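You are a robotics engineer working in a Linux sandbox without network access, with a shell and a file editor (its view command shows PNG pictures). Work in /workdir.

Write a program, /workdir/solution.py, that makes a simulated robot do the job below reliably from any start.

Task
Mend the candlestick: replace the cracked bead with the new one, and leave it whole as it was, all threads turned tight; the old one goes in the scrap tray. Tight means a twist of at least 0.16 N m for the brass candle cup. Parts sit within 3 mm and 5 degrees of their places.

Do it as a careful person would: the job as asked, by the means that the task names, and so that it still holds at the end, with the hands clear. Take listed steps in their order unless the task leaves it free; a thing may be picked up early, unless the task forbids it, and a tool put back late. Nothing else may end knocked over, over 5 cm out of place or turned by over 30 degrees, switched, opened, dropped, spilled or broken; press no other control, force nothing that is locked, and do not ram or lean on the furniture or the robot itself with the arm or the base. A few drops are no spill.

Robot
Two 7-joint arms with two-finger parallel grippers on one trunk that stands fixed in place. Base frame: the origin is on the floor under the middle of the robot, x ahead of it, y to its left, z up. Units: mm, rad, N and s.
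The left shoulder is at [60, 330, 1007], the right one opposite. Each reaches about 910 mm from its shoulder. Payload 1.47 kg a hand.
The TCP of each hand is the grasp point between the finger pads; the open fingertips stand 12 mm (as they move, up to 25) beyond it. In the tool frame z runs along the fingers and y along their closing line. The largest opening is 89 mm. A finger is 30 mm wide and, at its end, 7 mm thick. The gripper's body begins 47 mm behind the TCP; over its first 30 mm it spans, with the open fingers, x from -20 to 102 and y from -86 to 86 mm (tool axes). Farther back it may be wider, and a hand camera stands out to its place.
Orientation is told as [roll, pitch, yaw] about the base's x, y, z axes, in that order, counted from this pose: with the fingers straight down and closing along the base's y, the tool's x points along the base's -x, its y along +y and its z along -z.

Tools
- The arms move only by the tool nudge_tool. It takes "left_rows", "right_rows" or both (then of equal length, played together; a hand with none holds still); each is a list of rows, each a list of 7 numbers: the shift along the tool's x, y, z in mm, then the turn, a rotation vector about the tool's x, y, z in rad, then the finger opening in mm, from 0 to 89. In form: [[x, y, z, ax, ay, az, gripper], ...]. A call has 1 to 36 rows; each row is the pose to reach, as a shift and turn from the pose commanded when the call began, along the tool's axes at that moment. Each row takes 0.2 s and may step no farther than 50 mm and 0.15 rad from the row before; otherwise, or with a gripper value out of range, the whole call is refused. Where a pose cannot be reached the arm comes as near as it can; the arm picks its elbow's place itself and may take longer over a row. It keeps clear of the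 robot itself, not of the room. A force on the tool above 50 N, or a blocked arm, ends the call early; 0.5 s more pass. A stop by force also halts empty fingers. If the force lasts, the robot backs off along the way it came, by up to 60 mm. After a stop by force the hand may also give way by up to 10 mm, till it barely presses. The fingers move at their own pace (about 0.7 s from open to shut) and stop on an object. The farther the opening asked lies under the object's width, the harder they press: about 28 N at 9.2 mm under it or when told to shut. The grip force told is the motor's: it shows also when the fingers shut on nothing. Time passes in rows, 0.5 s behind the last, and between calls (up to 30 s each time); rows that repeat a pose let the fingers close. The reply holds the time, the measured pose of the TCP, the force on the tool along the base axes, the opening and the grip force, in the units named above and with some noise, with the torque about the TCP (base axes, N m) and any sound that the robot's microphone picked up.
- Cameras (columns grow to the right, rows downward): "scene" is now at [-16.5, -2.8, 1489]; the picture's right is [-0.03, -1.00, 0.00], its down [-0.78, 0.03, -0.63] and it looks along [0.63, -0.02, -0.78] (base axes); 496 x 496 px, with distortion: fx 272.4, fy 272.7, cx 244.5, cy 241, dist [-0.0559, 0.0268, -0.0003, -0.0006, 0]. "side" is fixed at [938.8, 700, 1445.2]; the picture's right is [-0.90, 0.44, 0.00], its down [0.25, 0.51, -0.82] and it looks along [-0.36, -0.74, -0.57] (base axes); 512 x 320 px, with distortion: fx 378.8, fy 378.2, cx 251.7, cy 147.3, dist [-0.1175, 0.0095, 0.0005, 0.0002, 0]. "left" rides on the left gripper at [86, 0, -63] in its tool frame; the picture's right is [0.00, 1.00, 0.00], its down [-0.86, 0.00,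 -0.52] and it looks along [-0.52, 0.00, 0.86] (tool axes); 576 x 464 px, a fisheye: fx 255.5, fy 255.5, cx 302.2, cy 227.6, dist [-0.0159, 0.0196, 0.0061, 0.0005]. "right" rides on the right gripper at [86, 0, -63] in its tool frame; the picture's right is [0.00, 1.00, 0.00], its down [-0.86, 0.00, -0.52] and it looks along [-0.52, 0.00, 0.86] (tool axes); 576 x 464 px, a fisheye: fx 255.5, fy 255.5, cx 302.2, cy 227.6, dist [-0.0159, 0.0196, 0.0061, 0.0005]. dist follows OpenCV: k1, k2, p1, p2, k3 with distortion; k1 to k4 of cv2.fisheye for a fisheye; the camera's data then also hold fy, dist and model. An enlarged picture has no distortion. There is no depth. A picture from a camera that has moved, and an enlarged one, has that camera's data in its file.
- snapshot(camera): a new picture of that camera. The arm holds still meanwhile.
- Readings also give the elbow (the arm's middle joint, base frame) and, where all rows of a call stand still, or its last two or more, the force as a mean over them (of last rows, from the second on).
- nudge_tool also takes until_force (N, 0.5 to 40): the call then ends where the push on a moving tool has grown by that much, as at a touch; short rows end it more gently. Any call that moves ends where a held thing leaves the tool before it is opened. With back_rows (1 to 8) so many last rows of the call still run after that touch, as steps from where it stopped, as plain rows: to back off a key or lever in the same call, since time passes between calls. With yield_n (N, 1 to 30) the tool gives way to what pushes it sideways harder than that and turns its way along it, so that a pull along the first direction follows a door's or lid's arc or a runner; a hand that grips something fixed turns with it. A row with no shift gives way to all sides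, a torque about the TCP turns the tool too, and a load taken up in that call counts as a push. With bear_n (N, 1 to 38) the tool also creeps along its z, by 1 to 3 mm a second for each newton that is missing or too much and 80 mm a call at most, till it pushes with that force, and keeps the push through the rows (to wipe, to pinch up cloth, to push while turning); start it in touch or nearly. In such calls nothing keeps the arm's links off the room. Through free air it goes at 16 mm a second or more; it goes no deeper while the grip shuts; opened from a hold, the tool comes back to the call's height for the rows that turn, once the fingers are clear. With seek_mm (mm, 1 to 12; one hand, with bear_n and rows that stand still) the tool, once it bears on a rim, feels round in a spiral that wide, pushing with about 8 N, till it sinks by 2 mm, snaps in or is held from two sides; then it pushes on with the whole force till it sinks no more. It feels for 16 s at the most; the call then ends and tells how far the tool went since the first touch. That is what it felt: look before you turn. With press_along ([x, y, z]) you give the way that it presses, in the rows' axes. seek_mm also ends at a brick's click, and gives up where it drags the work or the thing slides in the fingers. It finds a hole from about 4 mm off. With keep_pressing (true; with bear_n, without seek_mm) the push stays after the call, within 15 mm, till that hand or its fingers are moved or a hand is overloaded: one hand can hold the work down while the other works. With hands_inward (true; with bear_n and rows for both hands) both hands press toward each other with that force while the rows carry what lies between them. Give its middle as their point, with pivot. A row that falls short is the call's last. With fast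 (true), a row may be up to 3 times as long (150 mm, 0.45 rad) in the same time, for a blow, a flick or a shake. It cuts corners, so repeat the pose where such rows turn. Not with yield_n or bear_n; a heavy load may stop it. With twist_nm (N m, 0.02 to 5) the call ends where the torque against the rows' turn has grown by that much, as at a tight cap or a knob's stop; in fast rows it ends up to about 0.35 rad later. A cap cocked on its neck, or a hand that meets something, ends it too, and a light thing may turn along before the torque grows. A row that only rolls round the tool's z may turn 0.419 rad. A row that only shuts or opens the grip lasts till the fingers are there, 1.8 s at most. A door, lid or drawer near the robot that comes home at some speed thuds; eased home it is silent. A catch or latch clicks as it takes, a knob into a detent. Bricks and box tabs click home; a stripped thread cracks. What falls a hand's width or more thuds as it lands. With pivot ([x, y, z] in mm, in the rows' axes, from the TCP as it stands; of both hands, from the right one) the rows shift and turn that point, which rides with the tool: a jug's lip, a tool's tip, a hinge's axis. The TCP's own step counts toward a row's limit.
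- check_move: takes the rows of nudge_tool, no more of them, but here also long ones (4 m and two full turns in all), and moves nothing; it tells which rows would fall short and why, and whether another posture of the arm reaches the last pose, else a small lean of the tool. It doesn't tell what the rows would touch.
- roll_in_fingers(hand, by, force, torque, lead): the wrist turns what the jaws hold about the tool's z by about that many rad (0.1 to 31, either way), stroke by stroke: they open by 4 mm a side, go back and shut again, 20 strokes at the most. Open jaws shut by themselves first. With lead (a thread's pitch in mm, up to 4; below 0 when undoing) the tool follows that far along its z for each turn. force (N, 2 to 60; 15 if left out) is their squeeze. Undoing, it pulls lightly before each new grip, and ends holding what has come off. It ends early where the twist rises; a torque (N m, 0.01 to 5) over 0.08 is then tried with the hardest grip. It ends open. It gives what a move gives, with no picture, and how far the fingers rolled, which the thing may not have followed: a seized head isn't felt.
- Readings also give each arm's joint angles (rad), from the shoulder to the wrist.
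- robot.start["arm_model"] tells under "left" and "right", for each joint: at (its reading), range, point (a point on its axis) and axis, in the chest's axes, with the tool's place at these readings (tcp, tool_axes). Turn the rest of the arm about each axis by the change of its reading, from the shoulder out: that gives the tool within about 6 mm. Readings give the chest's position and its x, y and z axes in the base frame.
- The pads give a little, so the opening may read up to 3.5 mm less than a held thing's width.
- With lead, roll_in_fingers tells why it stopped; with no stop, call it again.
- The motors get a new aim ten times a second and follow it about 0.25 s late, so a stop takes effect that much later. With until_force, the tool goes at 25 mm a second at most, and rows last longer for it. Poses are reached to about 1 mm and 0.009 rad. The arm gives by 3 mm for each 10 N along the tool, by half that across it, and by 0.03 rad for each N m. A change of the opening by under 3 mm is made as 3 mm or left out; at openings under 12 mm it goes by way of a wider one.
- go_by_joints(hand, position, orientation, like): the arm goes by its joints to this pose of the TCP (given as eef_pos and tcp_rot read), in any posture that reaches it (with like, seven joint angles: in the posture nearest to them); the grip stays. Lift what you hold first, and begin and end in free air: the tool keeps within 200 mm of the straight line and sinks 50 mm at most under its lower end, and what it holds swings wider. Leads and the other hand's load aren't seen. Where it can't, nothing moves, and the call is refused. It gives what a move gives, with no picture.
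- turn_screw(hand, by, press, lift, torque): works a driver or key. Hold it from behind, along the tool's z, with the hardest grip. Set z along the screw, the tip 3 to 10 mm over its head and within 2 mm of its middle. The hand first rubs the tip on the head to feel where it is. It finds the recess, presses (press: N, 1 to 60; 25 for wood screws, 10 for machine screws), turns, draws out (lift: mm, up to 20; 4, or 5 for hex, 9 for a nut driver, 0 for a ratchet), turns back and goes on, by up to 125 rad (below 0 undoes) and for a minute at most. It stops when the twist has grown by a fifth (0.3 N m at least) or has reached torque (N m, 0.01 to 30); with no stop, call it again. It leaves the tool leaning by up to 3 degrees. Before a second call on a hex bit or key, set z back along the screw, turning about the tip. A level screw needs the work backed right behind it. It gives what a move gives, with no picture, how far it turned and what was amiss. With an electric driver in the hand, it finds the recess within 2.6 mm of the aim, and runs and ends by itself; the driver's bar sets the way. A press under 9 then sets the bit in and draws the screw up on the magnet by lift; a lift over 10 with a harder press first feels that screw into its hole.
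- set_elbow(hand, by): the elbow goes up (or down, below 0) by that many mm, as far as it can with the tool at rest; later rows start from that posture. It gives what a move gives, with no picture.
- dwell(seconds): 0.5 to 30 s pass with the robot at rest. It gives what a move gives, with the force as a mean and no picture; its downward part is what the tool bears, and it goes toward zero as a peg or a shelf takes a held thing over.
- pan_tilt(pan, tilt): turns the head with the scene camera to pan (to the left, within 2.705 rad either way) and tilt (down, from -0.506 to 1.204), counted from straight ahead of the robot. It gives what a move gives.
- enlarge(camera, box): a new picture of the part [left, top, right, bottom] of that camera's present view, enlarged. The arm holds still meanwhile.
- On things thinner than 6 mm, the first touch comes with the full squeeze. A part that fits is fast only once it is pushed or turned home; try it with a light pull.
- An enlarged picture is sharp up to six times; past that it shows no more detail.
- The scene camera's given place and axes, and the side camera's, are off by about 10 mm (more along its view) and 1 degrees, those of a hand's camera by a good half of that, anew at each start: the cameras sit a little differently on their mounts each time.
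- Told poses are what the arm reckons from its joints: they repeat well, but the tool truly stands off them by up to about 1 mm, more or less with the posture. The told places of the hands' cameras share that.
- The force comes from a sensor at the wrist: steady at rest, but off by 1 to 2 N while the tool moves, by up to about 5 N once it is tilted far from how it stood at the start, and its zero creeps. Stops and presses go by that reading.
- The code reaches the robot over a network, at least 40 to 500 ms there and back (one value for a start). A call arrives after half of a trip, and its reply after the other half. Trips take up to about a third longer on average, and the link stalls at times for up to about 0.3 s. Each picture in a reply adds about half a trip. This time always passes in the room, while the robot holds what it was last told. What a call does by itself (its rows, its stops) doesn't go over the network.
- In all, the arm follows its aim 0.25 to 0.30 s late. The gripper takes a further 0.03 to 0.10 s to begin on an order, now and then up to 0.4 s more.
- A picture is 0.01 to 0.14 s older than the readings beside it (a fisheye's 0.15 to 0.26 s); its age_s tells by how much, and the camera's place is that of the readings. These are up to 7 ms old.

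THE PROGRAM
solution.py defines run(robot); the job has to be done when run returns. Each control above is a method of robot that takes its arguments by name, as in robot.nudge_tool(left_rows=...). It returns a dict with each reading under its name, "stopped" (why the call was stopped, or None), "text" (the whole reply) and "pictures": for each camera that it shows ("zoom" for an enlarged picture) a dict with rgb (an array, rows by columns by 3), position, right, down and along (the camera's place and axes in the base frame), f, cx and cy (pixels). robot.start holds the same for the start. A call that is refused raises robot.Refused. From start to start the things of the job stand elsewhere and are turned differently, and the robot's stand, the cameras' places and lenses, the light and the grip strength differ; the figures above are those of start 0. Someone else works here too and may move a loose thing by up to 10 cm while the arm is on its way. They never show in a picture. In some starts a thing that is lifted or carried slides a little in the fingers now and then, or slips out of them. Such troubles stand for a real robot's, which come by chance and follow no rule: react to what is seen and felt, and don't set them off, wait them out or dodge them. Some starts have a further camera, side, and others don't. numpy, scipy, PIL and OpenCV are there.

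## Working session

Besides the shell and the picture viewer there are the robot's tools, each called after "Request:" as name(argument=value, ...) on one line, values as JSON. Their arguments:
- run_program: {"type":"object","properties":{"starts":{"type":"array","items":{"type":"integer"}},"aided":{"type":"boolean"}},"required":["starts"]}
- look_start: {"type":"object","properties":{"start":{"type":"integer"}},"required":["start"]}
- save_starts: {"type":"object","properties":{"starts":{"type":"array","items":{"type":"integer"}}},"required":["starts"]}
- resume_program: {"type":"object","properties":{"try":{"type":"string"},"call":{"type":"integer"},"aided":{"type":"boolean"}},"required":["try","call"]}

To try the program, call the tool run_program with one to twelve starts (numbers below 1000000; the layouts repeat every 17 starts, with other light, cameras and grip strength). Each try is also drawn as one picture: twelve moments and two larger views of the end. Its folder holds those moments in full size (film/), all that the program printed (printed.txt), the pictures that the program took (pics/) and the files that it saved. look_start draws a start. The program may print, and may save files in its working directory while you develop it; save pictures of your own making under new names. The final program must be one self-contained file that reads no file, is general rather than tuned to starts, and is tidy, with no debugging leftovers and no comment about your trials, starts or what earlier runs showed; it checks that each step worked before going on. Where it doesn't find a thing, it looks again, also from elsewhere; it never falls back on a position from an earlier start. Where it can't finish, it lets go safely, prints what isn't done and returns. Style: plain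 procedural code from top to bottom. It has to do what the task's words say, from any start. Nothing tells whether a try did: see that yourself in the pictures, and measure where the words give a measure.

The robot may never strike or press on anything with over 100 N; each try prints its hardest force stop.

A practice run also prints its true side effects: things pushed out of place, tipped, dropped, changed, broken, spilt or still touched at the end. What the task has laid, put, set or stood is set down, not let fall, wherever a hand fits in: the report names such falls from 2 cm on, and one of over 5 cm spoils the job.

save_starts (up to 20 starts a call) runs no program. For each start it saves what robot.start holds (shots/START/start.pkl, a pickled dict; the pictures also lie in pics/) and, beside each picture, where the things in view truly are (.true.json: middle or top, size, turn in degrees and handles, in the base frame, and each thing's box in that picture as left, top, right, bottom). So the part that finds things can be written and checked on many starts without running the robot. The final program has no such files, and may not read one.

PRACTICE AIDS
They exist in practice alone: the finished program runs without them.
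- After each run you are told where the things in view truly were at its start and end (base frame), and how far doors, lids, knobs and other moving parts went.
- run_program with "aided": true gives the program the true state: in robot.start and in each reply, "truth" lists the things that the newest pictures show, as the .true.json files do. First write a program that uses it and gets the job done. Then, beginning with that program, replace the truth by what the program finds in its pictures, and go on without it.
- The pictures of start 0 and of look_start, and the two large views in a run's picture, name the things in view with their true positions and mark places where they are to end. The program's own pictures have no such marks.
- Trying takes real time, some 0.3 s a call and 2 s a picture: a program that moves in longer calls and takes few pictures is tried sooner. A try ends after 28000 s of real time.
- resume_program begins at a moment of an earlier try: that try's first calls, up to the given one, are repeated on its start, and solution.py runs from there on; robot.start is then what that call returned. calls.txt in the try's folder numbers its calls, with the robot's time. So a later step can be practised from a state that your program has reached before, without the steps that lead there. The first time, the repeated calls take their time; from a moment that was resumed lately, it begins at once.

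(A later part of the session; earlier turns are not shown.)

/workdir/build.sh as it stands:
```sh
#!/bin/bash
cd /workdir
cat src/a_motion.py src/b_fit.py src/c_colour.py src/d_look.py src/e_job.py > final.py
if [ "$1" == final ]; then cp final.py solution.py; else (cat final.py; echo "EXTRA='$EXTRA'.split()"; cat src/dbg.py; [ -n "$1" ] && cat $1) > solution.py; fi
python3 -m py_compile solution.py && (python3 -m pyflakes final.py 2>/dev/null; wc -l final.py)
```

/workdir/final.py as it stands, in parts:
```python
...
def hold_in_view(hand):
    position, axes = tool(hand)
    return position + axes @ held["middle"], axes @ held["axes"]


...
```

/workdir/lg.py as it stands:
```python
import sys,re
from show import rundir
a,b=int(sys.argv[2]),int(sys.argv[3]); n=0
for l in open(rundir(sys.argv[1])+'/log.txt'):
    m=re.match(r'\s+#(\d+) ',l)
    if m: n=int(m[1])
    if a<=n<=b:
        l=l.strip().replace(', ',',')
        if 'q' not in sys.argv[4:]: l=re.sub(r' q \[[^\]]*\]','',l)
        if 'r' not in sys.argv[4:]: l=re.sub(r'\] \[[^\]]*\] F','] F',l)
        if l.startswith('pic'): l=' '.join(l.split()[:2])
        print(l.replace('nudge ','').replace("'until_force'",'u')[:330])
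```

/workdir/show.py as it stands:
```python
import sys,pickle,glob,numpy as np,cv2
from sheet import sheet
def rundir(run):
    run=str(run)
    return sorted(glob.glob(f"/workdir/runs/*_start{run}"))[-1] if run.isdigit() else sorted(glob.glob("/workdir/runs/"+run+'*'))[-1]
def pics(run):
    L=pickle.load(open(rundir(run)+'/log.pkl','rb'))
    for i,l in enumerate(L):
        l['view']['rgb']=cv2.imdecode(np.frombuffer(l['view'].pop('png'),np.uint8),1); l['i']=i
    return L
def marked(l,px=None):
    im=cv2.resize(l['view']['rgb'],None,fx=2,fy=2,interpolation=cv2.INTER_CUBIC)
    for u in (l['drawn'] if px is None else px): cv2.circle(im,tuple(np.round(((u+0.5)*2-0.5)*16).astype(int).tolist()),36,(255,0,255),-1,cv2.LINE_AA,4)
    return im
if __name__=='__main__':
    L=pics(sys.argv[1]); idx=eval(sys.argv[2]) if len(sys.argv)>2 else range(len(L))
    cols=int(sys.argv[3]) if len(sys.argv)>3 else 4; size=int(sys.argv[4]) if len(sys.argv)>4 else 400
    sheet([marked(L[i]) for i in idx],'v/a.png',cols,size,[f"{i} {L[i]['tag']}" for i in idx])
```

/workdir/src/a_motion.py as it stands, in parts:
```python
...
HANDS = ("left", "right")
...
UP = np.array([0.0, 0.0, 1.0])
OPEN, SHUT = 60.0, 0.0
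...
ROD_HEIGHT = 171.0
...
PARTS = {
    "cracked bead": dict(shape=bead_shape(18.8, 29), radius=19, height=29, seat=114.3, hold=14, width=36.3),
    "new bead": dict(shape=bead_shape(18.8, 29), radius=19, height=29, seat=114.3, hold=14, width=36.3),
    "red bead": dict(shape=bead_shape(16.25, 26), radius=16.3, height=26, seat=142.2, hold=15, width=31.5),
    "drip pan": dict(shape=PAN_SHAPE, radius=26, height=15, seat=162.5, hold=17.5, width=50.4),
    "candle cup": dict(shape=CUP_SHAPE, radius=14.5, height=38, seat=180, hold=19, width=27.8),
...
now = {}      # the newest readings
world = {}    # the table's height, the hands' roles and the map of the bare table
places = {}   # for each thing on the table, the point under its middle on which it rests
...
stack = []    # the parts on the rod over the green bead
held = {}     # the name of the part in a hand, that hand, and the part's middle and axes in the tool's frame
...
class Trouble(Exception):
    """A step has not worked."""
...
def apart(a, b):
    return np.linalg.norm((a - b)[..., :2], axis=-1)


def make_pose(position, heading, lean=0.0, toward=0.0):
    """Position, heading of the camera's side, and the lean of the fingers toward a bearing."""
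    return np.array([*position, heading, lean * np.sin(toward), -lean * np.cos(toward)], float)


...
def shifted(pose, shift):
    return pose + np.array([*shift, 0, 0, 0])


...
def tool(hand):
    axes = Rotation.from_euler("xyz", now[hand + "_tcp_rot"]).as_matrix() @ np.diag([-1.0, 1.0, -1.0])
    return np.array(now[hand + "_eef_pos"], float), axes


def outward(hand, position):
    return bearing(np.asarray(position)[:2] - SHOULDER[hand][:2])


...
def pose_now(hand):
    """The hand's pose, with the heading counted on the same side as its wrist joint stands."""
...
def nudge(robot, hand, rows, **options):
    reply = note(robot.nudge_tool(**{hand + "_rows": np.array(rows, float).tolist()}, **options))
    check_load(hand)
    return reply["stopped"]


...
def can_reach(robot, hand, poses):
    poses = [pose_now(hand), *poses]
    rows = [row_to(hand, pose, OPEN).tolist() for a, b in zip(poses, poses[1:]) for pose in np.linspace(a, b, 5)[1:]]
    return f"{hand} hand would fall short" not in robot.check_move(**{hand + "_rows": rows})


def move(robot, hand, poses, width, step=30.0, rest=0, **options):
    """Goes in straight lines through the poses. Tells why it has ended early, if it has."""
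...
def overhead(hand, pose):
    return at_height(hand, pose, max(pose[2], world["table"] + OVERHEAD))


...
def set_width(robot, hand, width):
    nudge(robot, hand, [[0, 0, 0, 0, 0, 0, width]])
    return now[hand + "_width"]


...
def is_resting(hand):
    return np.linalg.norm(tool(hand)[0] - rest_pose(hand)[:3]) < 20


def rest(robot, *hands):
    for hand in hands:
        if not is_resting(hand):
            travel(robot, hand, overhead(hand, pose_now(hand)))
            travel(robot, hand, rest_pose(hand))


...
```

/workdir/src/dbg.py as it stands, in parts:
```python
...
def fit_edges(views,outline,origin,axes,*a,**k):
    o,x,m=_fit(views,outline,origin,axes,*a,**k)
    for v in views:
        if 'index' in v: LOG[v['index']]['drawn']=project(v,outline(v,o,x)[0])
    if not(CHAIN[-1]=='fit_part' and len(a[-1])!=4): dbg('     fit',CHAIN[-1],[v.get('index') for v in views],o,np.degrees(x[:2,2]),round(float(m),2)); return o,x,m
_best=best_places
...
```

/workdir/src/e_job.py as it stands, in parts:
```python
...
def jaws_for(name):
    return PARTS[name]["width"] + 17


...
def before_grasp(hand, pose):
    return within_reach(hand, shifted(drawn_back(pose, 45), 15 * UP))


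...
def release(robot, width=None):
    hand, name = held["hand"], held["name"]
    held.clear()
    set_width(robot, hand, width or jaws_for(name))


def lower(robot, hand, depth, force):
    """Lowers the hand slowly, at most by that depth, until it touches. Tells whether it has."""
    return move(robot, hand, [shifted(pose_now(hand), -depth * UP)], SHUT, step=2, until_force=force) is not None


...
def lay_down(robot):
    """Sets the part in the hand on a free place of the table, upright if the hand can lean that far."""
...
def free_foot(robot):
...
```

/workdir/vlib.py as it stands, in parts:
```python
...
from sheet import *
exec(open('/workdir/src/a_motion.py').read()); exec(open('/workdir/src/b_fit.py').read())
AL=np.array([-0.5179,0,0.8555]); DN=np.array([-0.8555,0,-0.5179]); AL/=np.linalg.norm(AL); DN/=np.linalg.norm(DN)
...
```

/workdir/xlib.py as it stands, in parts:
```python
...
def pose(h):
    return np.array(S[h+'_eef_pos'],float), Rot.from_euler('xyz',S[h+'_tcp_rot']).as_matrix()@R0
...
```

```bash
cd /workdir; sed -i 's/round(float(m),2)); return o,x,m/round(float(m),2))\n    return o,x,m/' src/dbg.py; python3 lg.py 2 27 46 | cut -c1-150; echo; python3 lg.py 2 76 95 r| cut -c1-170;  python3 lg.py 9 74 86 r| cut -c1-170
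```

```text
#27 l t45.7 [368.1,60.0,1039.6] F [0.2,0.0,0.2] T [0.02,0.03,-0.01] w 0.0 g 22.8
#28 l t48.1 [368.0,58.4,886.6] F [0.3,0.4,0.1] T [-0.04,0.03,-0.04] w 0.0 g 23.1
#29 l t54.0 [431.0,4.5,784.0] F [0.2,0.2,0.3] T [-0.01,0.03,-0.02] w 0.0 g 22.9 {u: 5}
#30 l t56.4 [431.4,5.1,771.5] F [-0.4,0.1,0.8] T [0.02,0.04,-0.01] w 0.0 g 22.9 {u: 5} ["stopped in row 9 (left hand): the force on the tool changed b
#31 l t58.6 [431.3,5.2,771.3] F [-3.8,2.6,11.5] T [-0.02,0.0,-0.03] w 0.0 g 22.2 {'bear_n': 12,'keep_pressing': True}
> undo_thread [] #31
#32 r t64.8 [467.7,-28.2,939.1] F [0.4,-3.2,0.2] T [0.05,-0.01,-0.03] w 28.4 g 28.2
#33 r t66.0 [467.7,-28.3,939.1] F [1.2,-1.1,0.0] T [0.0,-0.01,0.03] w 28.4 g 27.4 {u: 3} ["stopped in row 3 (right hand): the force on the tool change
#34 r t66.8 [467.7,-28.3,939.1] F [1.7,-0.6,-0.1] T [0.04,0.05,-0.02] w 28.4 g 27.6
#35 r t67.8 [467.5,-27.2,939.3] F [0.2,-0.2,0.0] T [0.04,0.02,0.0] w 44.8 g 0.0
#36 r t72.0 [467.8,-28.1,939.5] F [0.0,0.0,0.0] T [0.01,0.01,0.0] w 44.8 g 0.0
#37 r t75.7 [466.8,-28.4,938.4] F [0.1,0.0,-0.1] T [0.01,0.01,0.0] w 44.8 g 0.0
#38 r t76.9 [466.9,-27.8,939.9] F [0.0,-0.1,0.0] T [0.02,0.0,0.01] w 44.8 g 0.1
#39 r t78.1 [467.7,-27.7,938.4] F [0.1,0.1,-0.2] T [-0.01,0.01,0.0] w 44.8 g 0.1
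#40 r t79.3 [467.3,-28.4,939.4] F [-0.1,-0.1,-0.2] T [0.02,-0.02,0.0] w 44.8 g 0.1
#41 r t80.3 [467.4,-28.4,939.5] F [1.5,0.1,-0.3] T [0.01,0.02,-0.01] w 28.4 g 28.1
#42 r t86.5 [467.7,-28.4,940.3] F [1.3,-0.1,-0.1] T [-0.01,-0.01,-0.03] w 28.4 g 28.1
#43 r t88.0 [467.6,-28.5,940.3] F [0.9,-0.4,-0.6] T [-0.03,0.04,0.02] w 28.4 g 27.5 {u: 3} ["stopped in row 4 (right hand): the force on the tool chan
#44 r t88.8 [467.6,-28.5,940.3] F [1.3,-0.3,-0.6] T [0.01,0.02,-0.02] w 28.4 g 27.8
#45 r t89.8 [467.4,-28.4,940.4] F [0.2,0.0,-0.2] T [0.0,0.03,0.0] w 44.8 g 0.1
#46 r t94.0 [467.2,-28.0,940.1] F [0.1,-0.1,-0.2] T [0.02,0.01,0.0] w 44.8 g 0.0

#76 r t167.3 [468.7,-28.5,943.3] [-0.002,-0.007,-0.496] F [2.4,-1.6,-0.3] T [0.01,-0.02,-0.01] w 28.0 g 28.2 {u: 3} ["stopped in row 4 (right hand): the force on the tool
#77 r t168.1 [468.6,-28.2,943.4] [-0.005,-0.003,-0.508] F [2.4,-2.1,-0.7] T [-0.02,-0.13,0.03] w 28.0 g 27.2
#78 r t169.1 [467.4,-26.9,943.1] [-0.007,0.002,-0.511] F [-0.1,0.0,-0.4] T [-0.01,-0.02,0.0] w 44.4 g 0.0
#79 r t173.3 [467.7,-27.5,943.9] [0.0,-0.001,-2.821] F [0.0,0.1,-0.2] T [-0.03,0.0,0.0] w 44.4 g 0.0
#80 r t176.9 [467.3,-28.4,943.2] [0.0,0.0,1.684] F [0.0,0.1,-0.3] T [-0.03,0.0,0.0] w 44.4 g 0.0
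#81 r t178.1 [466.8,-28.4,943.3] [0.0,0.0,1.677] F [0.0,0.1,-0.3] T [-0.04,0.0,0.01] w 44.4 g 0.0
#82 r t179.3 [467.4,-27.7,943.5] [0.0,0.0,1.686] F [0.0,0.1,-0.2] T [-0.03,0.0,0.0] w 44.4 g 0.1
#83 r t180.6 [468.2,-27.7,943.8] [0.0,0.0,1.684] F [2.8,0.7,-0.1] T [0.0,0.07,-0.01] w 28.4 g 27.8
#84 r t186.8 [468.9,-28.5,944.2] [-0.002,-0.005,-0.499] F [2.5,-2.3,-0.1] T [-0.09,-0.09,0.01] w 28.4 g 28.2
#85 r t188.6 [468.3,-28.6,947.1] [-0.002,-0.003,-0.498] F [2.6,-1.5,-2.3] T [-0.08,-0.08,0.0] w 28.4 g 27.9 {u: 3}
#86 r t189.4 [469.2,-28.3,945.1] [-0.002,-0.003,-0.498] F [1.4,-2.4,-0.6] T [-0.1,-0.06,0.0] w 28.4 g 28.7
#87 l t192.2 [367.4,59.4,882.5] [0.705,0.002,-2.292] F [0.4,0.2,0.1] T [-0.01,0.05,-0.04] w 0.0 g 23.1
#88 l t194.7 [368.4,59.9,1039.1] [0.705,0.002,-2.292] F [0.5,0.1,0.1] T [-0.01,0.06,-0.04] w 60.1 g 0.0
#89 l t198.7 [329.2,450.0,1130.2] [0.0,-0.002,-2.74] F [-0.1,-0.2,0.1] T [0.02,-0.02,0.0] w 60.1 g 0.0
> lift_off_rod [] #89
#90 r t199.7 [469.0,-26.3,948.2] [0.005,-0.003,-0.501] F [-0.5,0.9,4.7] T [-0.01,-0.01,0.0] w 28.4 g 27.7 {u: 5} ["stopped in row 2 (right hand): the force on the tool ch
! lift_off_rod Trouble('the candle cup sticks on the rod')
> let_go [] #90
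#91 r t201.2 [468.9,-26.1,948.3] [0.005,-0.003,-0.501] F [0.1,0.3,-0.1] T [0.0,0.0,0.01] w 44.8 g 0.0
#92 r t203.2 [468.9,-26.6,1036.0] [0.002,-0.001,-0.501] F [-0.2,0.1,-0.1] T [-0.01,-0.02,0.0] w 59.6 g 0.0
#93 r t207.4 [364.6,-344.2,1107.9] [0.003,-0.005,-2.782] F [0.0,0.0,-0.1] T [0.0,0.0,0.01] w 59.6 g 0.0
#94 r t209.8 [330.0,-450.3,1129.4] [-0.003,0.002,2.744] F [-0.2,0.0,-0.1] T [0.0,-0.02,0.01] w 59.6 g 0.0
#74 r t173.4 [679.0,-79.2,946.3] [0.002,0.007,-3.066] F [0.1,-0.3,0.0] T [0.03,0.02,0.01] w 44.8 g 0.0
#75 r t177.1 [678.4,-77.2,946.1] [-0.002,0.003,1.431] F [0.0,-0.2,0.0] T [0.02,0.0,0.01] w 44.8 g 0.0
#76 r t178.5 [678.6,-78.9,945.8] [-0.002,-0.003,1.431] F [0.0,-0.3,0.2] T [0.02,0.0,0.01] w 44.8 g 0.0
#77 r t179.8 [678.1,-77.6,946.1] [0.007,0.005,1.424] F [-0.2,-0.1,-0.1] T [0.01,-0.01,0.01] w 44.8 g 0.1
#78 r t181.0 [678.2,-78.7,946.3] [-0.002,-0.006,1.433] F [0.0,-0.1,-0.1] T [0.0,0.01,0.01] w 44.8 g 0.1
#79 r t182.3 [679.2,-79.0,946.2] [-0.005,-0.005,1.431] F [2.7,0.5,0.0] T [-0.01,-0.02,0.01] w 28.4 g 27.9
#80 r t188.6 [679.9,-79.9,946.4] [0.002,-0.005,-0.756] F [3.3,-0.6,-0.1] T [-0.01,-0.15,0.01] w 28.4 g 27.7
#81 r t190.6 [679.8,-80.1,949.8] [0.007,-0.002,-0.754] F [2.8,-0.8,-1.6] T [-0.01,-0.12,0.0] w 28.4 g 27.7 {u: 3}
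#82 r t191.4 [680.3,-79.4,946.9] [-0.005,-0.007,-0.752] F [2.7,-1.0,-0.6] T [-0.01,-0.11,0.01] w 28.4 g 27.8
#83 l t194.3 [567.4,-5.5,876.1] [0.702,0.002,-2.15] F [0.2,0.0,-0.4] T [-0.04,0.0,-0.02] w 0.0 g 23.2
#84 l t196.8 [567.3,-5.3,1039.7] [0.705,0.002,-2.147] F [0.2,0.1,-0.5] T [-0.06,-0.02,-0.03] w 59.9 g 0.0
#85 l t201.6 [332.0,450.5,1130.6] [-0.002,0.002,-2.747] F [0.0,-0.5,-0.2] T [0.08,0.0,0.0] w 59.9 g 0.0
> lift_off_rod [] #85
#86 r t203.0 [678.5,-77.4,951.3] [0.0,-0.003,-0.754] F [-1.2,-0.5,3.3] T [-0.06,0.07,0.01] w 28.4 g 27.9 {u: 5} ["stopped in row 3 (right hand): the force on the tool cha
! lift_off_rod Trouble('the candle cup sticks on the rod')
> let_go [] #86
```

```bash
cd /workdir; cat > ed.py <<'E'
class F:
    def __init__(s,p): s.p='/workdir/src/'+p+'.py'; s.t=open(s.p).read()
    def rep(s,a,b):
        assert s.t.count(a)==1,(s.t.count(a),a)
        s.t=s.t.replace(a,b); open(s.p,'w').write(s.t); return s
    def fn(s,name,new):
        import re
        m=re.search(r'^def '+name+r'\(.*?(?=^\n\n|\Z)',s.t,re.S|re.M); assert m,name
        s.t=s.t[:m.start()]+new.lstrip('\n')+s.t[m.end():]; open(s.p,'w').write(s.t); return s
E
python3 - <<'E'
from ed import F
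e=F('e_job')
e.fn('lift_off_rod','''
def lift_off_rod(robot):
    """Slides the part in the hand off the rod, and checks by its weight that nothing has come along."""
    hand, name = held["hand"], held["name"]
    start = pose_now(hand)
    rise = places["candlestick"][2] + ROD_HEIGHT + 26 + PARTS[name]["height"] / 2 - hold_in_view(hand)[0][2]
    move(robot, hand, [shifted(start, rise * UP)], SHUT, step=4, rest=3)
    if now[hand + "_force"][2] < -3:
        move(robot, hand, [start], SHUT, step=4)
        raise Trouble(f"the {name} sticks on the rod")
    if name in stack:
        stack.remove(name)
''')
e.rep('''    pose = make_pose(np.r_[stick[:2], tool(hand)[0][2]], outward(hand, stick) + offset)
    held.clear()
    set_width(robot, hand, jaws_for(name))
    settle(robot, hand, pose, jaws_for(name))
''','''    pose = make_pose(tool(hand)[0], outward(hand, stick) + offset)
    pose[2] = min(pose[2], stick[2] + PARTS[name]["seat"] + PARTS[name]["hold"] + 4)
    held.clear()
    set_width(robot, hand, jaws_for(name))
    settle(robot, hand, pose, jaws_for(name), 0.7)
''')
e.rep("            settle(robot, hand, pose, jaws_for(name))\n","            settle(robot, hand, pose, jaws_for(name), 0.6)\n")
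e.rep("heading), SHUT)\n        lower(robot, hand, 5 +","heading), SHUT, 0.35)\n        lower(robot, hand, 5 +")
e.rep("if stroke or not held:","if stroke:")
e.rep("step=0.8, rest=1, until_force=3)","step=0.8, rest=1, until_force=4)")
e.fn('let_go','''
def let_go(robot):
    """Leaves a held part on the table or on the rod, and takes both hands clear."""
    free_foot(robot)
    if held and held["name"] not in stack:
        try:
            lay_down(robot)
        except Trouble as trouble:
            print(f"Letting go on the spot: {trouble}.")
    if held:
        lower(robot, held["hand"], tool(held["hand"])[0][2] - world["table"], 3)
        release(robot)
    rest(robot, *HANDS)
''')
a=F('a_motion')
a.fn('settle','''
def settle(robot, hand, goal, width, tolerance):
    """Brings the hand exactly to a pose, by small hops where it has missed it."""
    move(robot, hand, [goal], width, step=8, rest=1)
    for _ in range(4):
        if apart(tool(hand)[0], goal[:3]) > tolerance:
            move(robot, hand, [shifted(goal, 2 * UP), goal], width, rest=1)
''')
E
./build.sh; grep -h "check" runs/023_start8/log.txt | head -3
```

```text
1320 final.py
     check every row is in reach
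```

Request:
run_program(starts=[2,3,8,9], aided=true)

```text
start 2: the program ran to its end; ended at 309 s after 143 calls; force stops 0; side effects: none; picture: runs/024_start2/film.png
truly, at the start (base frame, mm): candlestick foot middle [467.0, -28.0, 825.0], turned -80.0 degrees; blue glass bead middle [467.0, -28.0, 783.0], turned -80.0 degrees; green glass bead middle [467.0, -28.0, 824.0], turned -80.0 degrees; new bead middle [501.0, 214.0, 759.0], turned -60.0 degrees; red glass bead middle [467.0, -28.0, 882.0], turned -80.0 degrees; brass drip pan middle [467.0, -28.0, 902.0], turned -80.0 degrees; brass candle cup middle [467.0, -28.0, 920.0], turned -80.0 degrees; cracked bead middle [467.0, -28.0, 854.0], turned -80.0 degrees; scrap tray top [565.0, -230.0, 744.0], turned -90.0 degrees; repair tray middle [466.0, 165.0, 746.0], turned -60.0 degrees
truly, at the end (base frame, mm): candlestick foot middle [468.0, -28.0, 825.0], turned -80.0 degrees; blue glass bead middle [468.0, -28.0, 783.0], turned -80.0 degrees; brass spacer middle [468.0, -28.0, 804.0], turned -80.0 degrees; green glass bead middle [468.0, -28.0, 824.0], turned -80.0 degrees; new bead middle [501.0, 214.0, 759.0], turned -60.0 degrees; red glass bead middle [577.0, 51.0, 753.0], turned -87.0 degrees; brass drip pan middle [427.0, -143.0, 748.0], turned -115.0 degrees; brass candle cup middle [358.0, -18.0, 759.0], turned 123.0 degrees; cracked bead middle [562.0, -238.0, 758.0], turned -84.0 degrees; scrap tray top [565.0, -230.0, 744.0], turned -90.0 degrees; folded purple t-shirt middle [495.0, 472.0, 771.0], turned -89.0 degrees; folded purple t-shirt middle [486.0, 475.0, 750.0], turned -91.0 degrees
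"solution.py", line 1233, in put_on
    fetch(robot, name)
    ~~~~~^^^^^^^^^^^^^
  File "solution.py", line 949, in fetch
    pick_up(robot, name)
    ~~~~~~~^^^^^^^^^^^^^
  File "solution.py", line 1380, in g
    r=f(*a,**k)
  File "solution.py", line 882, in pick_up
    hand, pose = plan_grasp(robot, name)
                 ~~~~~~~~~~^^^^^^^^^^^^^
  File "solution.py", line 1380, in g
    r=f(*a,**k)
  File "solution.py", line 852, in plan_grasp
    if can_reach(robot, hand, [overhead(hand, pose)] * is_resting(hand) + [before_grasp(hand, pose), pose]):
                              ~~~~~~~~~~~~~~~~~~~~~~~^~~~~~~~~~~~~~~~~~
TypeError: can't multiply sequence by non-int of type 'numpy.bool'

start 3: the program ran to its end; ended at 368 s after 152 calls; force stops 0; side effects: none; picture: runs/024_start3/film.png
truly, at the start (base frame, mm): candlestick foot middle [376.0, -156.0, 825.0], turned -48.0 degrees; blue glass bead middle [376.0, -156.0, 783.0], turned -48.0 degrees; brass spacer middle [376.0, -156.0, 804.0], turned -48.0 degrees; green glass bead middle [376.0, -156.0, 824.0], turned -48.0 degrees; new bead middle [520.0, 165.0, 759.0], turned -78.0 degrees; red glass bead middle [376.0, -156.0, 882.0], turned -48.0 degrees; brass drip pan middle [375.0, -156.0, 902.0], turned -48.0 degrees; brass candle cup middle [376.0, -156.0, 920.0], turned -48.0 degrees; cracked bead middle [376.0, -156.0, 854.0], turned -48.0 degrees; scrap tray top [520.0, -55.0, 744.0], turned 100.0 degrees; repair tray middle [471.0, 129.0, 746.0], turned -78.0 degrees; scrap tray middle [520.0, -55.0, 754.0], turned 100.0 degrees; leaflet middle [736.0, -46.0, 873.0], turned -90.0 degrees
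truly, at the end (base frame, mm): candlestick foot middle [377.0, -157.0, 825.0], turned -47.0 degrees; blue glass bead middle [377.0, -157.0, 783.0], turned -47.0 degrees; brass spacer middle [377.0, -157.0, 804.0], turned -47.0 degrees; green glass bead middle [377.0, -157.0, 824.0], turned -47.0 degrees; new bead middle [520.0, 165.0, 759.0], turned -78.0 degrees; red glass bead middle [430.0, -256.0, 753.0], turned 163.0 degrees; brass drip pan middle [595.0, -270.0, 748.0], turned -47.0 degrees; brass candle cup middle [386.0, -46.0, 759.0], turned 140.0 degrees; cracked bead middle [524.0, -58.0, 758.0], turned -52.0 degrees; scrap tray top [520.0, -55.0, 744.0], turned 100.0 degrees; folded purple t-shirt middle [495.0, 472.0, 771.0], turned -89.0 degrees; folded purple t-shirt middle [486.0, 475.0, 750.0], turned -91.0 degrees
"solution.py", line 1233, in put_on
    fetch(robot, name)
    ~~~~~^^^^^^^^^^^^^
  File "solution.py", line 949, in fetch
    pick_up(robot, name)
    ~~~~~~~^^^^^^^^^^^^^
  File "solution.py", line 1380, in g
    r=f(*a,**k)
  File "solution.py", line 882, in pick_up
    hand, pose = plan_grasp(robot, name)
                 ~~~~~~~~~~^^^^^^^^^^^^^
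  File "solution.py", line 1380, in g
    r=f(*a,**k)
  File "solution.py", line 852, in plan_grasp
    if can_reach(robot, hand, [overhead(hand, pose)] * is_resting(hand) + [before_grasp(hand, pose), pose]):
                              ~~~~~~~~~~~~~~~~~~~~~~~^~~~~~~~~~~~~~~~~~
TypeError: can't multiply sequence by non-int of type 'numpy.bool'

start 8: the program ran to its end; ended at 302 s after 135 calls; force stops 0; side effects: none; picture: runs/024_start8/film.png
truly, at the start (base frame, mm): candlestick foot middle [472.0, -220.0, 825.0], turned -114.0 degrees; blue glass bead middle [472.0, -220.0, 783.0], turned -114.0 degrees; green glass bead middle [472.0, -220.0, 824.0], turned -114.0 degrees; new bead middle [849.0, -13.0, 759.0], turned -134.0 degrees; red glass bead middle [472.0, -219.0, 882.0], turned -114.0 degrees; brass drip pan middle [472.0, -219.0, 902.0], turned -114.0 degrees; brass candle cup middle [472.0, -220.0, 920.0], turned -114.0 degrees; cracked bead middle [472.0, -220.0, 854.0], turned -114.0 degrees; scrap tray top [597.0, -57.0, 744.0], turned -31.0 degrees
truly, at the end (base frame, mm): candlestick foot middle [472.0, -221.0, 825.0], turned -114.0 degrees; blue glass bead middle [472.0, -221.0, 783.0], turned -114.0 degrees; brass spacer middle [472.0, -221.0, 804.0], turned -114.0 degrees; green glass bead middle [472.0, -221.0, 824.0], turned -114.0 degrees; new bead middle [849.0, -13.0, 759.0], turned -134.0 degrees; red glass bead middle [373.0, -174.0, 753.0], turned -49.0 degrees; brass drip pan middle [668.0, -194.0, 748.0], turned -112.0 degrees; brass candle cup middle [483.0, -110.0, 759.0], turned 19.0 degrees; cracked bead middle [595.0, -59.0, 758.0], turned -120.0 degrees; scrap tray top [597.0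, -57.0, 744.0], turned -31.0 degrees; scrap tray middle [597.0, -57.0, 754.0], turned -31.0 degrees; leaflet middle [856.0, -257.0, 873.0], turned -137.0 degrees; repair tray middle [793.0, 7.0, 746.0], turned -134.0 degrees
"solution.py", line 1233, in put_on
    fetch(robot, name)
    ~~~~~^^^^^^^^^^^^^
  File "solution.py", line 949, in fetch
    pick_up(robot, name)
    ~~~~~~~^^^^^^^^^^^^^
  File "solution.py", line 1380, in g
    r=f(*a,**k)
  File "solution.py", line 882, in pick_up
    hand, pose = plan_grasp(robot, name)
                 ~~~~~~~~~~^^^^^^^^^^^^^
  File "solution.py", line 1380, in g
    r=f(*a,**k)
  File "solution.py", line 852, in plan_grasp
    if can_reach(robot, hand, [overhead(hand, pose)] * is_resting(hand) + [before_grasp(hand, pose), pose]):
                              ~~~~~~~~~~~~~~~~~~~~~~~^~~~~~~~~~~~~~~~~~
TypeError: can't multiply sequence by non-int of type 'numpy.bool'

start 9: the program ran to its end; ended at 114 s after 50 calls; force stops 0; side effects: none; picture: runs/024_start9/film.png
truly, at the start (base frame, mm): candlestick foot middle [678.0, -79.0, 825.0], turned 171.0 degrees; blue glass bead middle [678.0, -79.0, 783.0], turned 171.0 degrees; green glass bead middle [678.0, -79.0, 824.0], turned 171.0 degrees; new bead middle [859.0, 82.0, 759.0], turned -113.0 degrees; red glass bead middle [678.0, -79.0, 882.0], turned 171.0 degrees; brass drip pan middle [678.0, -79.0, 902.0], turned 171.0 degrees; brass candle cup middle [678.0, -79.0, 920.0], turned 171.0 degrees; cracked bead middle [678.0, -79.0, 854.0], turned 171.0 degrees; scrap tray top [462.0, -110.0, 744.0], turned 74.0 degrees; scrap tray middle [462.0, -110.0, 754.0], turned 74.0 degrees
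truly, at the end (base frame, mm): candlestick foot middle [678.0, -78.0, 825.0], turned 171.0 degrees; blue glass bead middle [678.0, -78.0, 783.0], turned 171.0 degrees; brass spacer middle [678.0, -78.0, 804.0], turned 171.0 degrees; green glass bead middle [678.0, -78.0, 824.0], turned 171.0 degrees; new bead middle [859.0, 82.0, 759.0], turned -113.0 degrees; red glass bead middle [678.0, -78.0, 882.0], turned 171.0 degrees; brass drip pan middle [678.0, -78.0, 902.0], turned 171.0 degrees; brass candle cup middle [678.0, -78.0, 921.0], turned -82.0 degrees; cracked bead middle [678.0, -78.0, 854.0], turned 171.0 degrees; scrap tray top [462.0, -110.0, 744.0], turned 74.0 degrees
Stopped: the candle cup sticks on the rod. Not done: set aside the candle cup; set aside the drip pan; set aside the red bead; scrap the cracked bead; put on the new bead; put on the red bead; put on the drip pan; screw on the candle cup
```

```bash
cd /workdir; python3 lg.py 9 22 48 r| cut -c1-150; for s in 2 3 8; do python3 lg.py $s 30 110 | grep "u: 4" | cut -c1-60 | tr '\n' ';'; echo; done
```

```text
#22 r t38.2 [677.9,-78.5,937.9] [-0.003,0.0,1.424] F [0.0,-0.1,0.2] T [0.01,-0.01,0.0] w 44.8 g 0.1
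#23 r t39.5 [678.7,-78.6,937.9] [0.004,0.0,1.424] F [1.1,-0.3,0.1] T [0.0,-0.03,0.0] w 28.4 g 27.9
> hold_foot [] #23
#24 l t44.5 [568.0,-4.7,1040.0] [0.7,-0.004,-2.154] F [-0.4,0.5,-0.6] T [-0.1,-0.1,-0.03] w 0.0 g 22.7
#25 l t46.9 [568.1,-5.4,883.9] [0.7,-0.002,-2.154] F [-0.3,0.3,-0.5] T [-0.09,-0.07,-0.02] w 0.0 g 22.5
#26 l t52.8 [637.7,-51.4,784.3] [0.702,0.002,-2.155] F [-0.3,0.4,-0.5] T [-0.09,-0.08,-0.02] w 0.0 g 22.6 {u: 5}
#27 l t55.4 [637.3,-51.5,770.9] [0.703,0.002,-2.154] F [-0.3,0.8,0.0] T [-0.11,-0.07,-0.04] w 0.0 g 22.7 {u: 5} ["stopped in row 10 (left hand): the f
#28 l t57.6 [637.2,-51.3,770.6] [0.712,0.0,-2.155] F [-6.4,5.2,11.9] T [-0.14,-0.02,-0.07] w 0.0 g 22.5 {'bear_n': 12,'keep_pressing': True}
> undo_thread [] #28
#29 r t63.9 [678.4,-78.5,938.4] [-0.002,-0.002,-0.759] F [1.2,-0.2,0.0] T [-0.02,0.01,0.02] w 28.4 g 27.7
#30 r t65.6 [678.4,-78.6,938.4] [-0.001,-0.002,-0.761] F [1.5,-0.4,-0.1] T [0.06,0.04,-0.01] w 28.4 g 27.9 {u: 4} ["stopped in row 5 (right hand): the
#31 r t66.4 [678.4,-78.6,938.4] [-0.001,-0.002,-0.761] F [1.7,-0.9,0.1] T [0.1,-0.02,-0.02] w 28.4 g 28.3
#32 r t67.5 [678.2,-78.4,938.6] [-0.007,0.003,-0.761] F [0.1,-0.2,0.0] T [0.03,0.01,-0.01] w 44.8 g 0.1
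#33 r t71.8 [678.0,-78.8,938.6] [-0.004,-0.004,-3.063] F [0.2,-0.1,-0.1] T [0.01,0.03,0.0] w 44.8 g 0.1
#34 r t75.4 [679.1,-78.3,938.1] [-0.002,0.0,1.426] F [0.0,0.0,0.0] T [0.01,0.01,0.0] w 44.8 g 0.1
#35 r t76.6 [677.7,-78.5,939.2] [-0.002,0.0,1.428] F [0.1,-0.2,0.2] T [0.03,0.02,0.0] w 44.8 g 0.0
#36 r t77.9 [678.3,-79.0,938.3] [-0.002,0.0,1.428] F [0.2,-0.3,0.1] T [0.04,0.04,0.0] w 44.8 g 0.0
#37 r t78.9 [678.6,-78.7,938.8] [-0.002,0.0,1.428] F [1.2,-0.3,1.6] T [0.05,0.05,0.0] w 28.4 g 27.7
#38 r t85.2 [679.2,-79.1,939.3] [0.004,-0.002,-0.752] F [2.4,0.0,2.2] T [0.02,0.03,-0.02] w 28.4 g 28.5
#39 r t87.0 [679.0,-79.2,939.4] [0.004,-0.002,-0.754] F [2.8,0.3,-2.6] T [0.06,-0.16,0.02] w 28.4 g 27.8 {u: 4}
#40 r t87.9 [679.0,-79.2,939.4] [0.004,-0.002,-0.754] F [2.7,0.2,-2.5] T [0.09,-0.16,0.03] w 28.4 g 27.7
#41 l t90.8 [566.8,-5.9,877.8] [0.703,0.002,-2.155] F [-0.4,0.6,-0.8] T [-0.13,-0.12,-0.04] w 0.0 g 22.6
#42 l t93.2 [567.3,-6.6,1039.2] [0.702,0.002,-2.155] F [-0.4,0.4,-0.6] T [-0.09,-0.08,-0.01] w 59.9 g 0.1
#43 l t98.1 [330.8,450.4,1130.5] [0.0,0.004,-2.738] F [-0.2,0.2,-0.4] T [-0.02,-0.04,0.01] w 59.9 g 0.0
> lift_off_rod [] #43
#44 r t101.2 [680.0,-79.2,976.7] [-0.007,0.0,-0.75] F [0.0,-0.2,-11.3] T [0.03,-0.01,-0.01] w 28.1 g 27.3
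#45 r t103.8 [679.5,-77.8,939.3] [-0.007,0.0,-0.75] F [-0.1,-0.2,-11.0] T [0.02,-0.05,0.0] w 28.1 g 27.5
! lift_off_rod Trouble('the candle cup sticks on the rod')
> let_go [] #45
#46 r t105.0 [679.0,-77.6,939.2] [-0.005,0.0,-0.75] F [-0.2,-0.5,-8.1] T [0.03,-0.08,0.0] w 28.1 g 28.3 {u: 3} ["stopped in row 3 (right hand): the fo
#47 r t106.0 [678.6,-77.9,939.3] [-0.003,-0.002,-0.75] F [-0.1,0.0,-0.1] T [0.0,-0.02,0.0] w 44.3 g 0.0
#48 r t108.1 [655.9,-86.7,1038.5] [-0.003,-0.002,-0.748] F [-0.1,-0.1,0.1] T [0.01,-0.01,0.0] w 60.5 g 0.1
#30 r t62.4 [467.2,-28.1,939.7] F [0.9,-0.2,-0.1] T [-0.01,0;#37 r t81.0 [468.4,-28.3,940.8] F [2.1,-1.0,-0.8] T [-0.01,-;#44 r t99.3 [467.8,-28.0,941.7] F [-2.8,0.1,0.3] T [0.01,-0.;#51 r t117.8 [468.0,-28.5,942.1] F [0.7,-0.2,-0.3] T [-0.05,;#60 r t139.0 [468.4,-28.5,942.8] F [1.5,0.8,-0.1] T [-0.07,0;#67 r t157.3 [468.3,-28.4,943.7] F [0.9,0.1,-0.7] T [-0.04,0;#74 r t176.2 [468.7,-28.3,946.5] F [-0.1,0.0,-1.0] T [-0.02,;#90 r t208.6 [468.8,-29.0,922.8] F [0.0,0.1,-0.1] T [-0.02,-;#104 r t234.9 [468.5,-28.2,900.1] F [-0.3,0.1,-0.1] T [-0.02;
#34 r t83.3 [375.5,-155.8,940.1] F [0.7,-0.4,0.0] T [-0.03,0;#41 r t103.8 [376.5,-156.5,941.1] F [2.3,-1.9,-0.2] T [-0.01;#48 r t123.6 [377.8,-156.9,940.9] F [1.9,-1.7,-0.1] T [0.0,-;#55 r t143.5 [377.4,-157.4,941.6] F [2.7,-0.5,-0.5] T [-0.04;#62 r t163.5 [377.6,-157.3,942.0] F [0.9,-0.5,-0.3] T [0.01,;#69 r t183.5 [377.4,-157.5,942.3] F [0.8,-0.4,-0.3] T [0.04,;#76 r t204.2 [377.4,-157.3,946.3] F [-0.3,-0.2,-1.0] T [0.02;#92 r t241.7 [376.9,-156.8,923.0] F [-0.2,-0.1,-0.3] T [0.03;#107 r t274.2 [377.5,-157.0,900.5] F [-0.3,0.0,-0.2] T [-0.0;
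#30 r t64.9 [472.2,-220.0,938.3] F [2.2,-0.2,0.3] T [-0.05,0;#37 r t83.7 [472.1,-219.9,939.0] F [1.4,0.7,-0.6] T [-0.02,0;#44 r t102.9 [472.6,-220.1,939.2] F [0.2,-0.5,0.3] T [-0.05,;#51 r t122.4 [472.3,-220.1,940.6] F [1.8,1.0,0.6] T [0.0,0.0;#58 r t140.9 [472.6,-220.2,940.8] F [0.8,0.2,0.0] T [-0.11,0;#65 r t159.4 [472.6,-220.7,942.0] F [0.9,0.0,-0.5] T [-0.1,0;#72 r t178.2 [472.7,-220.9,946.2] F [0.4,0.5,-1.0] T [-0.09,;#88 r t212.7 [472.6,-220.9,921.2] F [0.3,0.6,0.3] T [-0.09,0;#102 r t242.2 [472.6,-220.1,898.2] F [0.5,0.4,0.0] T [-0.07,;
```

```bash
cd /workdir; python3 - <<'E'
from ed import F
e=F('e_job')
e.rep('''        bound = move(robot, hand, [shifted(pose, 4 * UP)], SHUT, step=0.8, rest=1, until_force=4)
        move(robot, hand, [pose], SHUT)
        if not bound:
            return
''','''        stopped = move(robot, hand, [shifted(pose, 4.8 * UP)], SHUT, step=0.8, rest=1, until_force=4)
        if tool(hand)[0][2] > pose[2] + 2.5:
            return
        if not stopped:
            nudge(robot, hand, [[0, 0, 4.8, 0, 0, 0, SHUT]])
''')
e.rep('_force"][2] < -3:','_force"][2] < -5:')
e.rep('''        if can_reach(robot, hand, [overhead(hand, pose)] * is_resting(hand) + [before_grasp(hand, pose), pose]):
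''','''        way = [overhead(hand, pose)] if is_resting(hand) else []
        if can_reach(robot, hand, [*way, before_grasp(hand, pose), pose]):
''')
E
./build.sh
```

```text
1322 final.py
```

Request:
run_program(starts=[3,9], aided=true)

```text
start 3: the program ran to its end; ended at 701 s after 267 calls; force stops 0; side effects: none; picture: runs/025_start3/film.png
truly, at the start (base frame, mm): candlestick foot middle [376.0, -156.0, 825.0], turned -48.0 degrees; blue glass bead middle [376.0, -156.0, 783.0], turned -48.0 degrees; brass spacer middle [376.0, -156.0, 804.0], turned -48.0 degrees; green glass bead middle [376.0, -156.0, 824.0], turned -48.0 degrees; new bead middle [520.0, 165.0, 759.0], turned -78.0 degrees; red glass bead middle [376.0, -156.0, 882.0], turned -48.0 degrees; brass drip pan middle [375.0, -156.0, 902.0], turned -48.0 degrees; brass candle cup middle [376.0, -156.0, 920.0], turned -48.0 degrees; cracked bead middle [376.0, -156.0, 854.0], turned -48.0 degrees; scrap tray top [520.0, -55.0, 744.0], turned 100.0 degrees; repair tray middle [471.0, 129.0, 746.0], turned -78.0 degrees; scrap tray middle [520.0, -55.0, 754.0], turned 100.0 degrees; leaflet middle [736.0, -46.0, 873.0], turned -90.0 degrees
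truly, at the end (base frame, mm): candlestick foot middle [375.0, -158.0, 825.0], turned -51.0 degrees; blue glass bead middle [375.0, -158.0, 783.0], turned -51.0 degrees; brass spacer middle [375.0, -158.0, 804.0], turned -51.0 degrees; green glass bead middle [375.0, -158.0, 824.0], turned -51.0 degrees; new bead middle [375.0, -158.0, 854.0], turned -82.0 degrees; red glass bead middle [374.0, -158.0, 882.0], turned -114.0 degrees; brass drip pan middle [374.0, -158.0, 902.0], turned -51.0 degrees; brass candle cup middle [375.0, -158.0, 920.0], turned 116.0 degrees; cracked bead middle [524.0, -58.0, 758.0], turned -54.0 degrees; scrap tray top [520.0, -55.0, 744.0], turned 100.0 degrees; folded purple t-shirt middle [495.0, 472.0, 771.0], turned -89.0 degrees; folded purple t-shirt middle [486.0, 475.0, 750.0], turned -91.0 degrees
The candlestick is mended.

start 9: the program ran to its end; ended at 673 s after 267 calls; force stops 0; side effects: none; picture: runs/025_start9/film.png
truly, at the start (base frame, mm): candlestick foot middle [678.0, -79.0, 825.0], turned 171.0 degrees; blue glass bead middle [678.0, -79.0, 783.0], turned 171.0 degrees; green glass bead middle [678.0, -79.0, 824.0], turned 171.0 degrees; new bead middle [859.0, 82.0, 759.0], turned -113.0 degrees; red glass bead middle [678.0, -79.0, 882.0], turned 171.0 degrees; brass drip pan middle [678.0, -79.0, 902.0], turned 171.0 degrees; brass candle cup middle [678.0, -79.0, 920.0], turned 171.0 degrees; cracked bead middle [678.0, -79.0, 854.0], turned 171.0 degrees; scrap tray top [462.0, -110.0, 744.0], turned 74.0 degrees; scrap tray middle [462.0, -110.0, 754.0], turned 74.0 degrees
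truly, at the end (base frame, mm): candlestick foot middle [681.0, -83.0, 825.0], turned 170.0 degrees; blue glass bead middle [681.0, -83.0, 783.0], turned 170.0 degrees; brass spacer middle [682.0, -83.0, 804.0], turned 170.0 degrees; green glass bead middle [682.0, -82.0, 824.0], turned 170.0 degrees; new bead middle [681.0, -83.0, 854.0], turned -129.0 degrees; red glass bead middle [681.0, -83.0, 882.0], turned 155.0 degrees; brass drip pan middle [681.0, -82.0, 902.0], turned 136.0 degrees; brass candle cup middle [681.0, -83.0, 920.0], turned -100.0 degrees; cracked bead middle [467.0, -112.0, 758.0], turned 169.0 degrees; scrap tray top [462.0, -110.0, 744.0], turned 74.0 degrees
The candlestick is mended.
```

```bash
cd /workdir; cat > rep.py <<'E'
import sys,re,glob,os
def report(d):
    T=open(d+'/log.txt').read(); L=T.split('\n'); out=[os.path.basename(d)]
    cnt=lambda k: len(re.findall(r'> '+k+r' ',T))
    out.append(' '.join(f"{k[:7]}={cnt(k)}" for k in('locate','pick_up','lay_down','grip_on_rod','lift_off_rod','recover')))
    out.append('looks stick/part=%d/%d'%(len(re.findall(r'pic .*see_stick$',T,re.M)),len(re.findall(r'pic .*see_part$',T,re.M))))
    m=lambda k:[float(l.split()[-1]) for l in L if l.strip().startswith('fit '+k)]
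    s=m('fit_stick'); out.append('survey %s stick %.2f'%(s[6:8],min(s[8:] or [9])))
    out.append('mount %s'%m('fit_mount'))
    out.append('part<.9 %s'%[x for x in m('fit_part') if x<.9][:12])
    out.append('h %s'%[round(float(x),1) if x!='None' else x for x in re.findall(r'height .* (\S+)$',T,re.M)])
    out.append('rolled %s'%[x[:4] for x in re.findall(r'     rolled (\S+)',T)])
    if '> tighten' in T:
        t=T[T.rindex('> tighten'):]; out.append('tw %s'%re.findall(r'T \[\S+ \S+ (\S+)\] w 2\d',t.split('> let_go')[0])[-4:])
    out.append('blobmin %.2f'%min([float(l.split()[-1]) for l in L if ' blob ' in l and '[]' not in l] or [9]))
    out.append('short %d'%T.count('would fall short'))
    print(' | '.join(out))
    print('    load',[re.sub(r'\s+',' ',x) for x in re.findall(r'load \w+ \w+ (\[.*\]) None',T)])
    for l in L:
        if l.strip().startswith('!') or 'heard' in l or 'REFUSED' in l or 'left the tool' in l or 'blocked' in l or 'short by' in l and '#' in l: print('    ',re.sub(r' F \[.*\] w| q \[[^\]]*\]','',l.strip())[:200])
for a in sys.argv[1:]:
    for d in sorted(glob.glob('/workdir/runs/'+a+'*')): report(d)
E
python3 rep.py 025
```

```text
025_start3 | locate=4 pick_up=4 lay_dow=3 grip_on=4 lift_of=4 recover=0 | looks stick/part=12/9 | survey [0.71, 0.71] stick 0.66 | mount [0.99, 0.96, 0.96, 0.96, 0.96] | part<.9 [0.89] | h [1.1, 2.0, -0.4, -0.1] | rolled ['24.1'] | tw ['0.08', '0.09', '0.27', '0.31'] | blobmin 0.41 | short 0
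    load ['[-0.28 0.07 14.88] [-0.61 0.17]', '[-0.08 -0.01 14.81] [1.07 0.38]', '[ 0.01 0.01 16.9 ] [0.17 0.25]', '[ 0.52 0.11 18.73] [ 0.21 -0.45]']
025_start9 | locate=3 pick_up=5 lay_dow=4 grip_on=4 lift_of=4 recover=0 | looks stick/part=12/10 | survey [0.88, 0.91] stick 0.60 | mount [0.99, 0.97, 0.97, 0.97, 0.99] | part<.9 [0.65, 0.63, 0.55, 0.58, 0.54, 0.57, 0.63, 0.54, 0.55, 0.58, 0.54, 0.6] | h [1.1, 1.4, 0.1, 0.1] | rolled ['24.1'] | tw ['0.25', '0.27', '0.29', '0.34'] | blobmin 0.50 | short 0
    load ['[-0.88 -0.2 14.67] [-0.68 0.2 ]', '[ 0.81 0.04 13.25] [ 0.74 -0.09]', '[ 0.35 0.01 17.15] [ 0.12 -0.04]', '[-0.42 -0.12 19.29] [-0.03 -0. ]']
```

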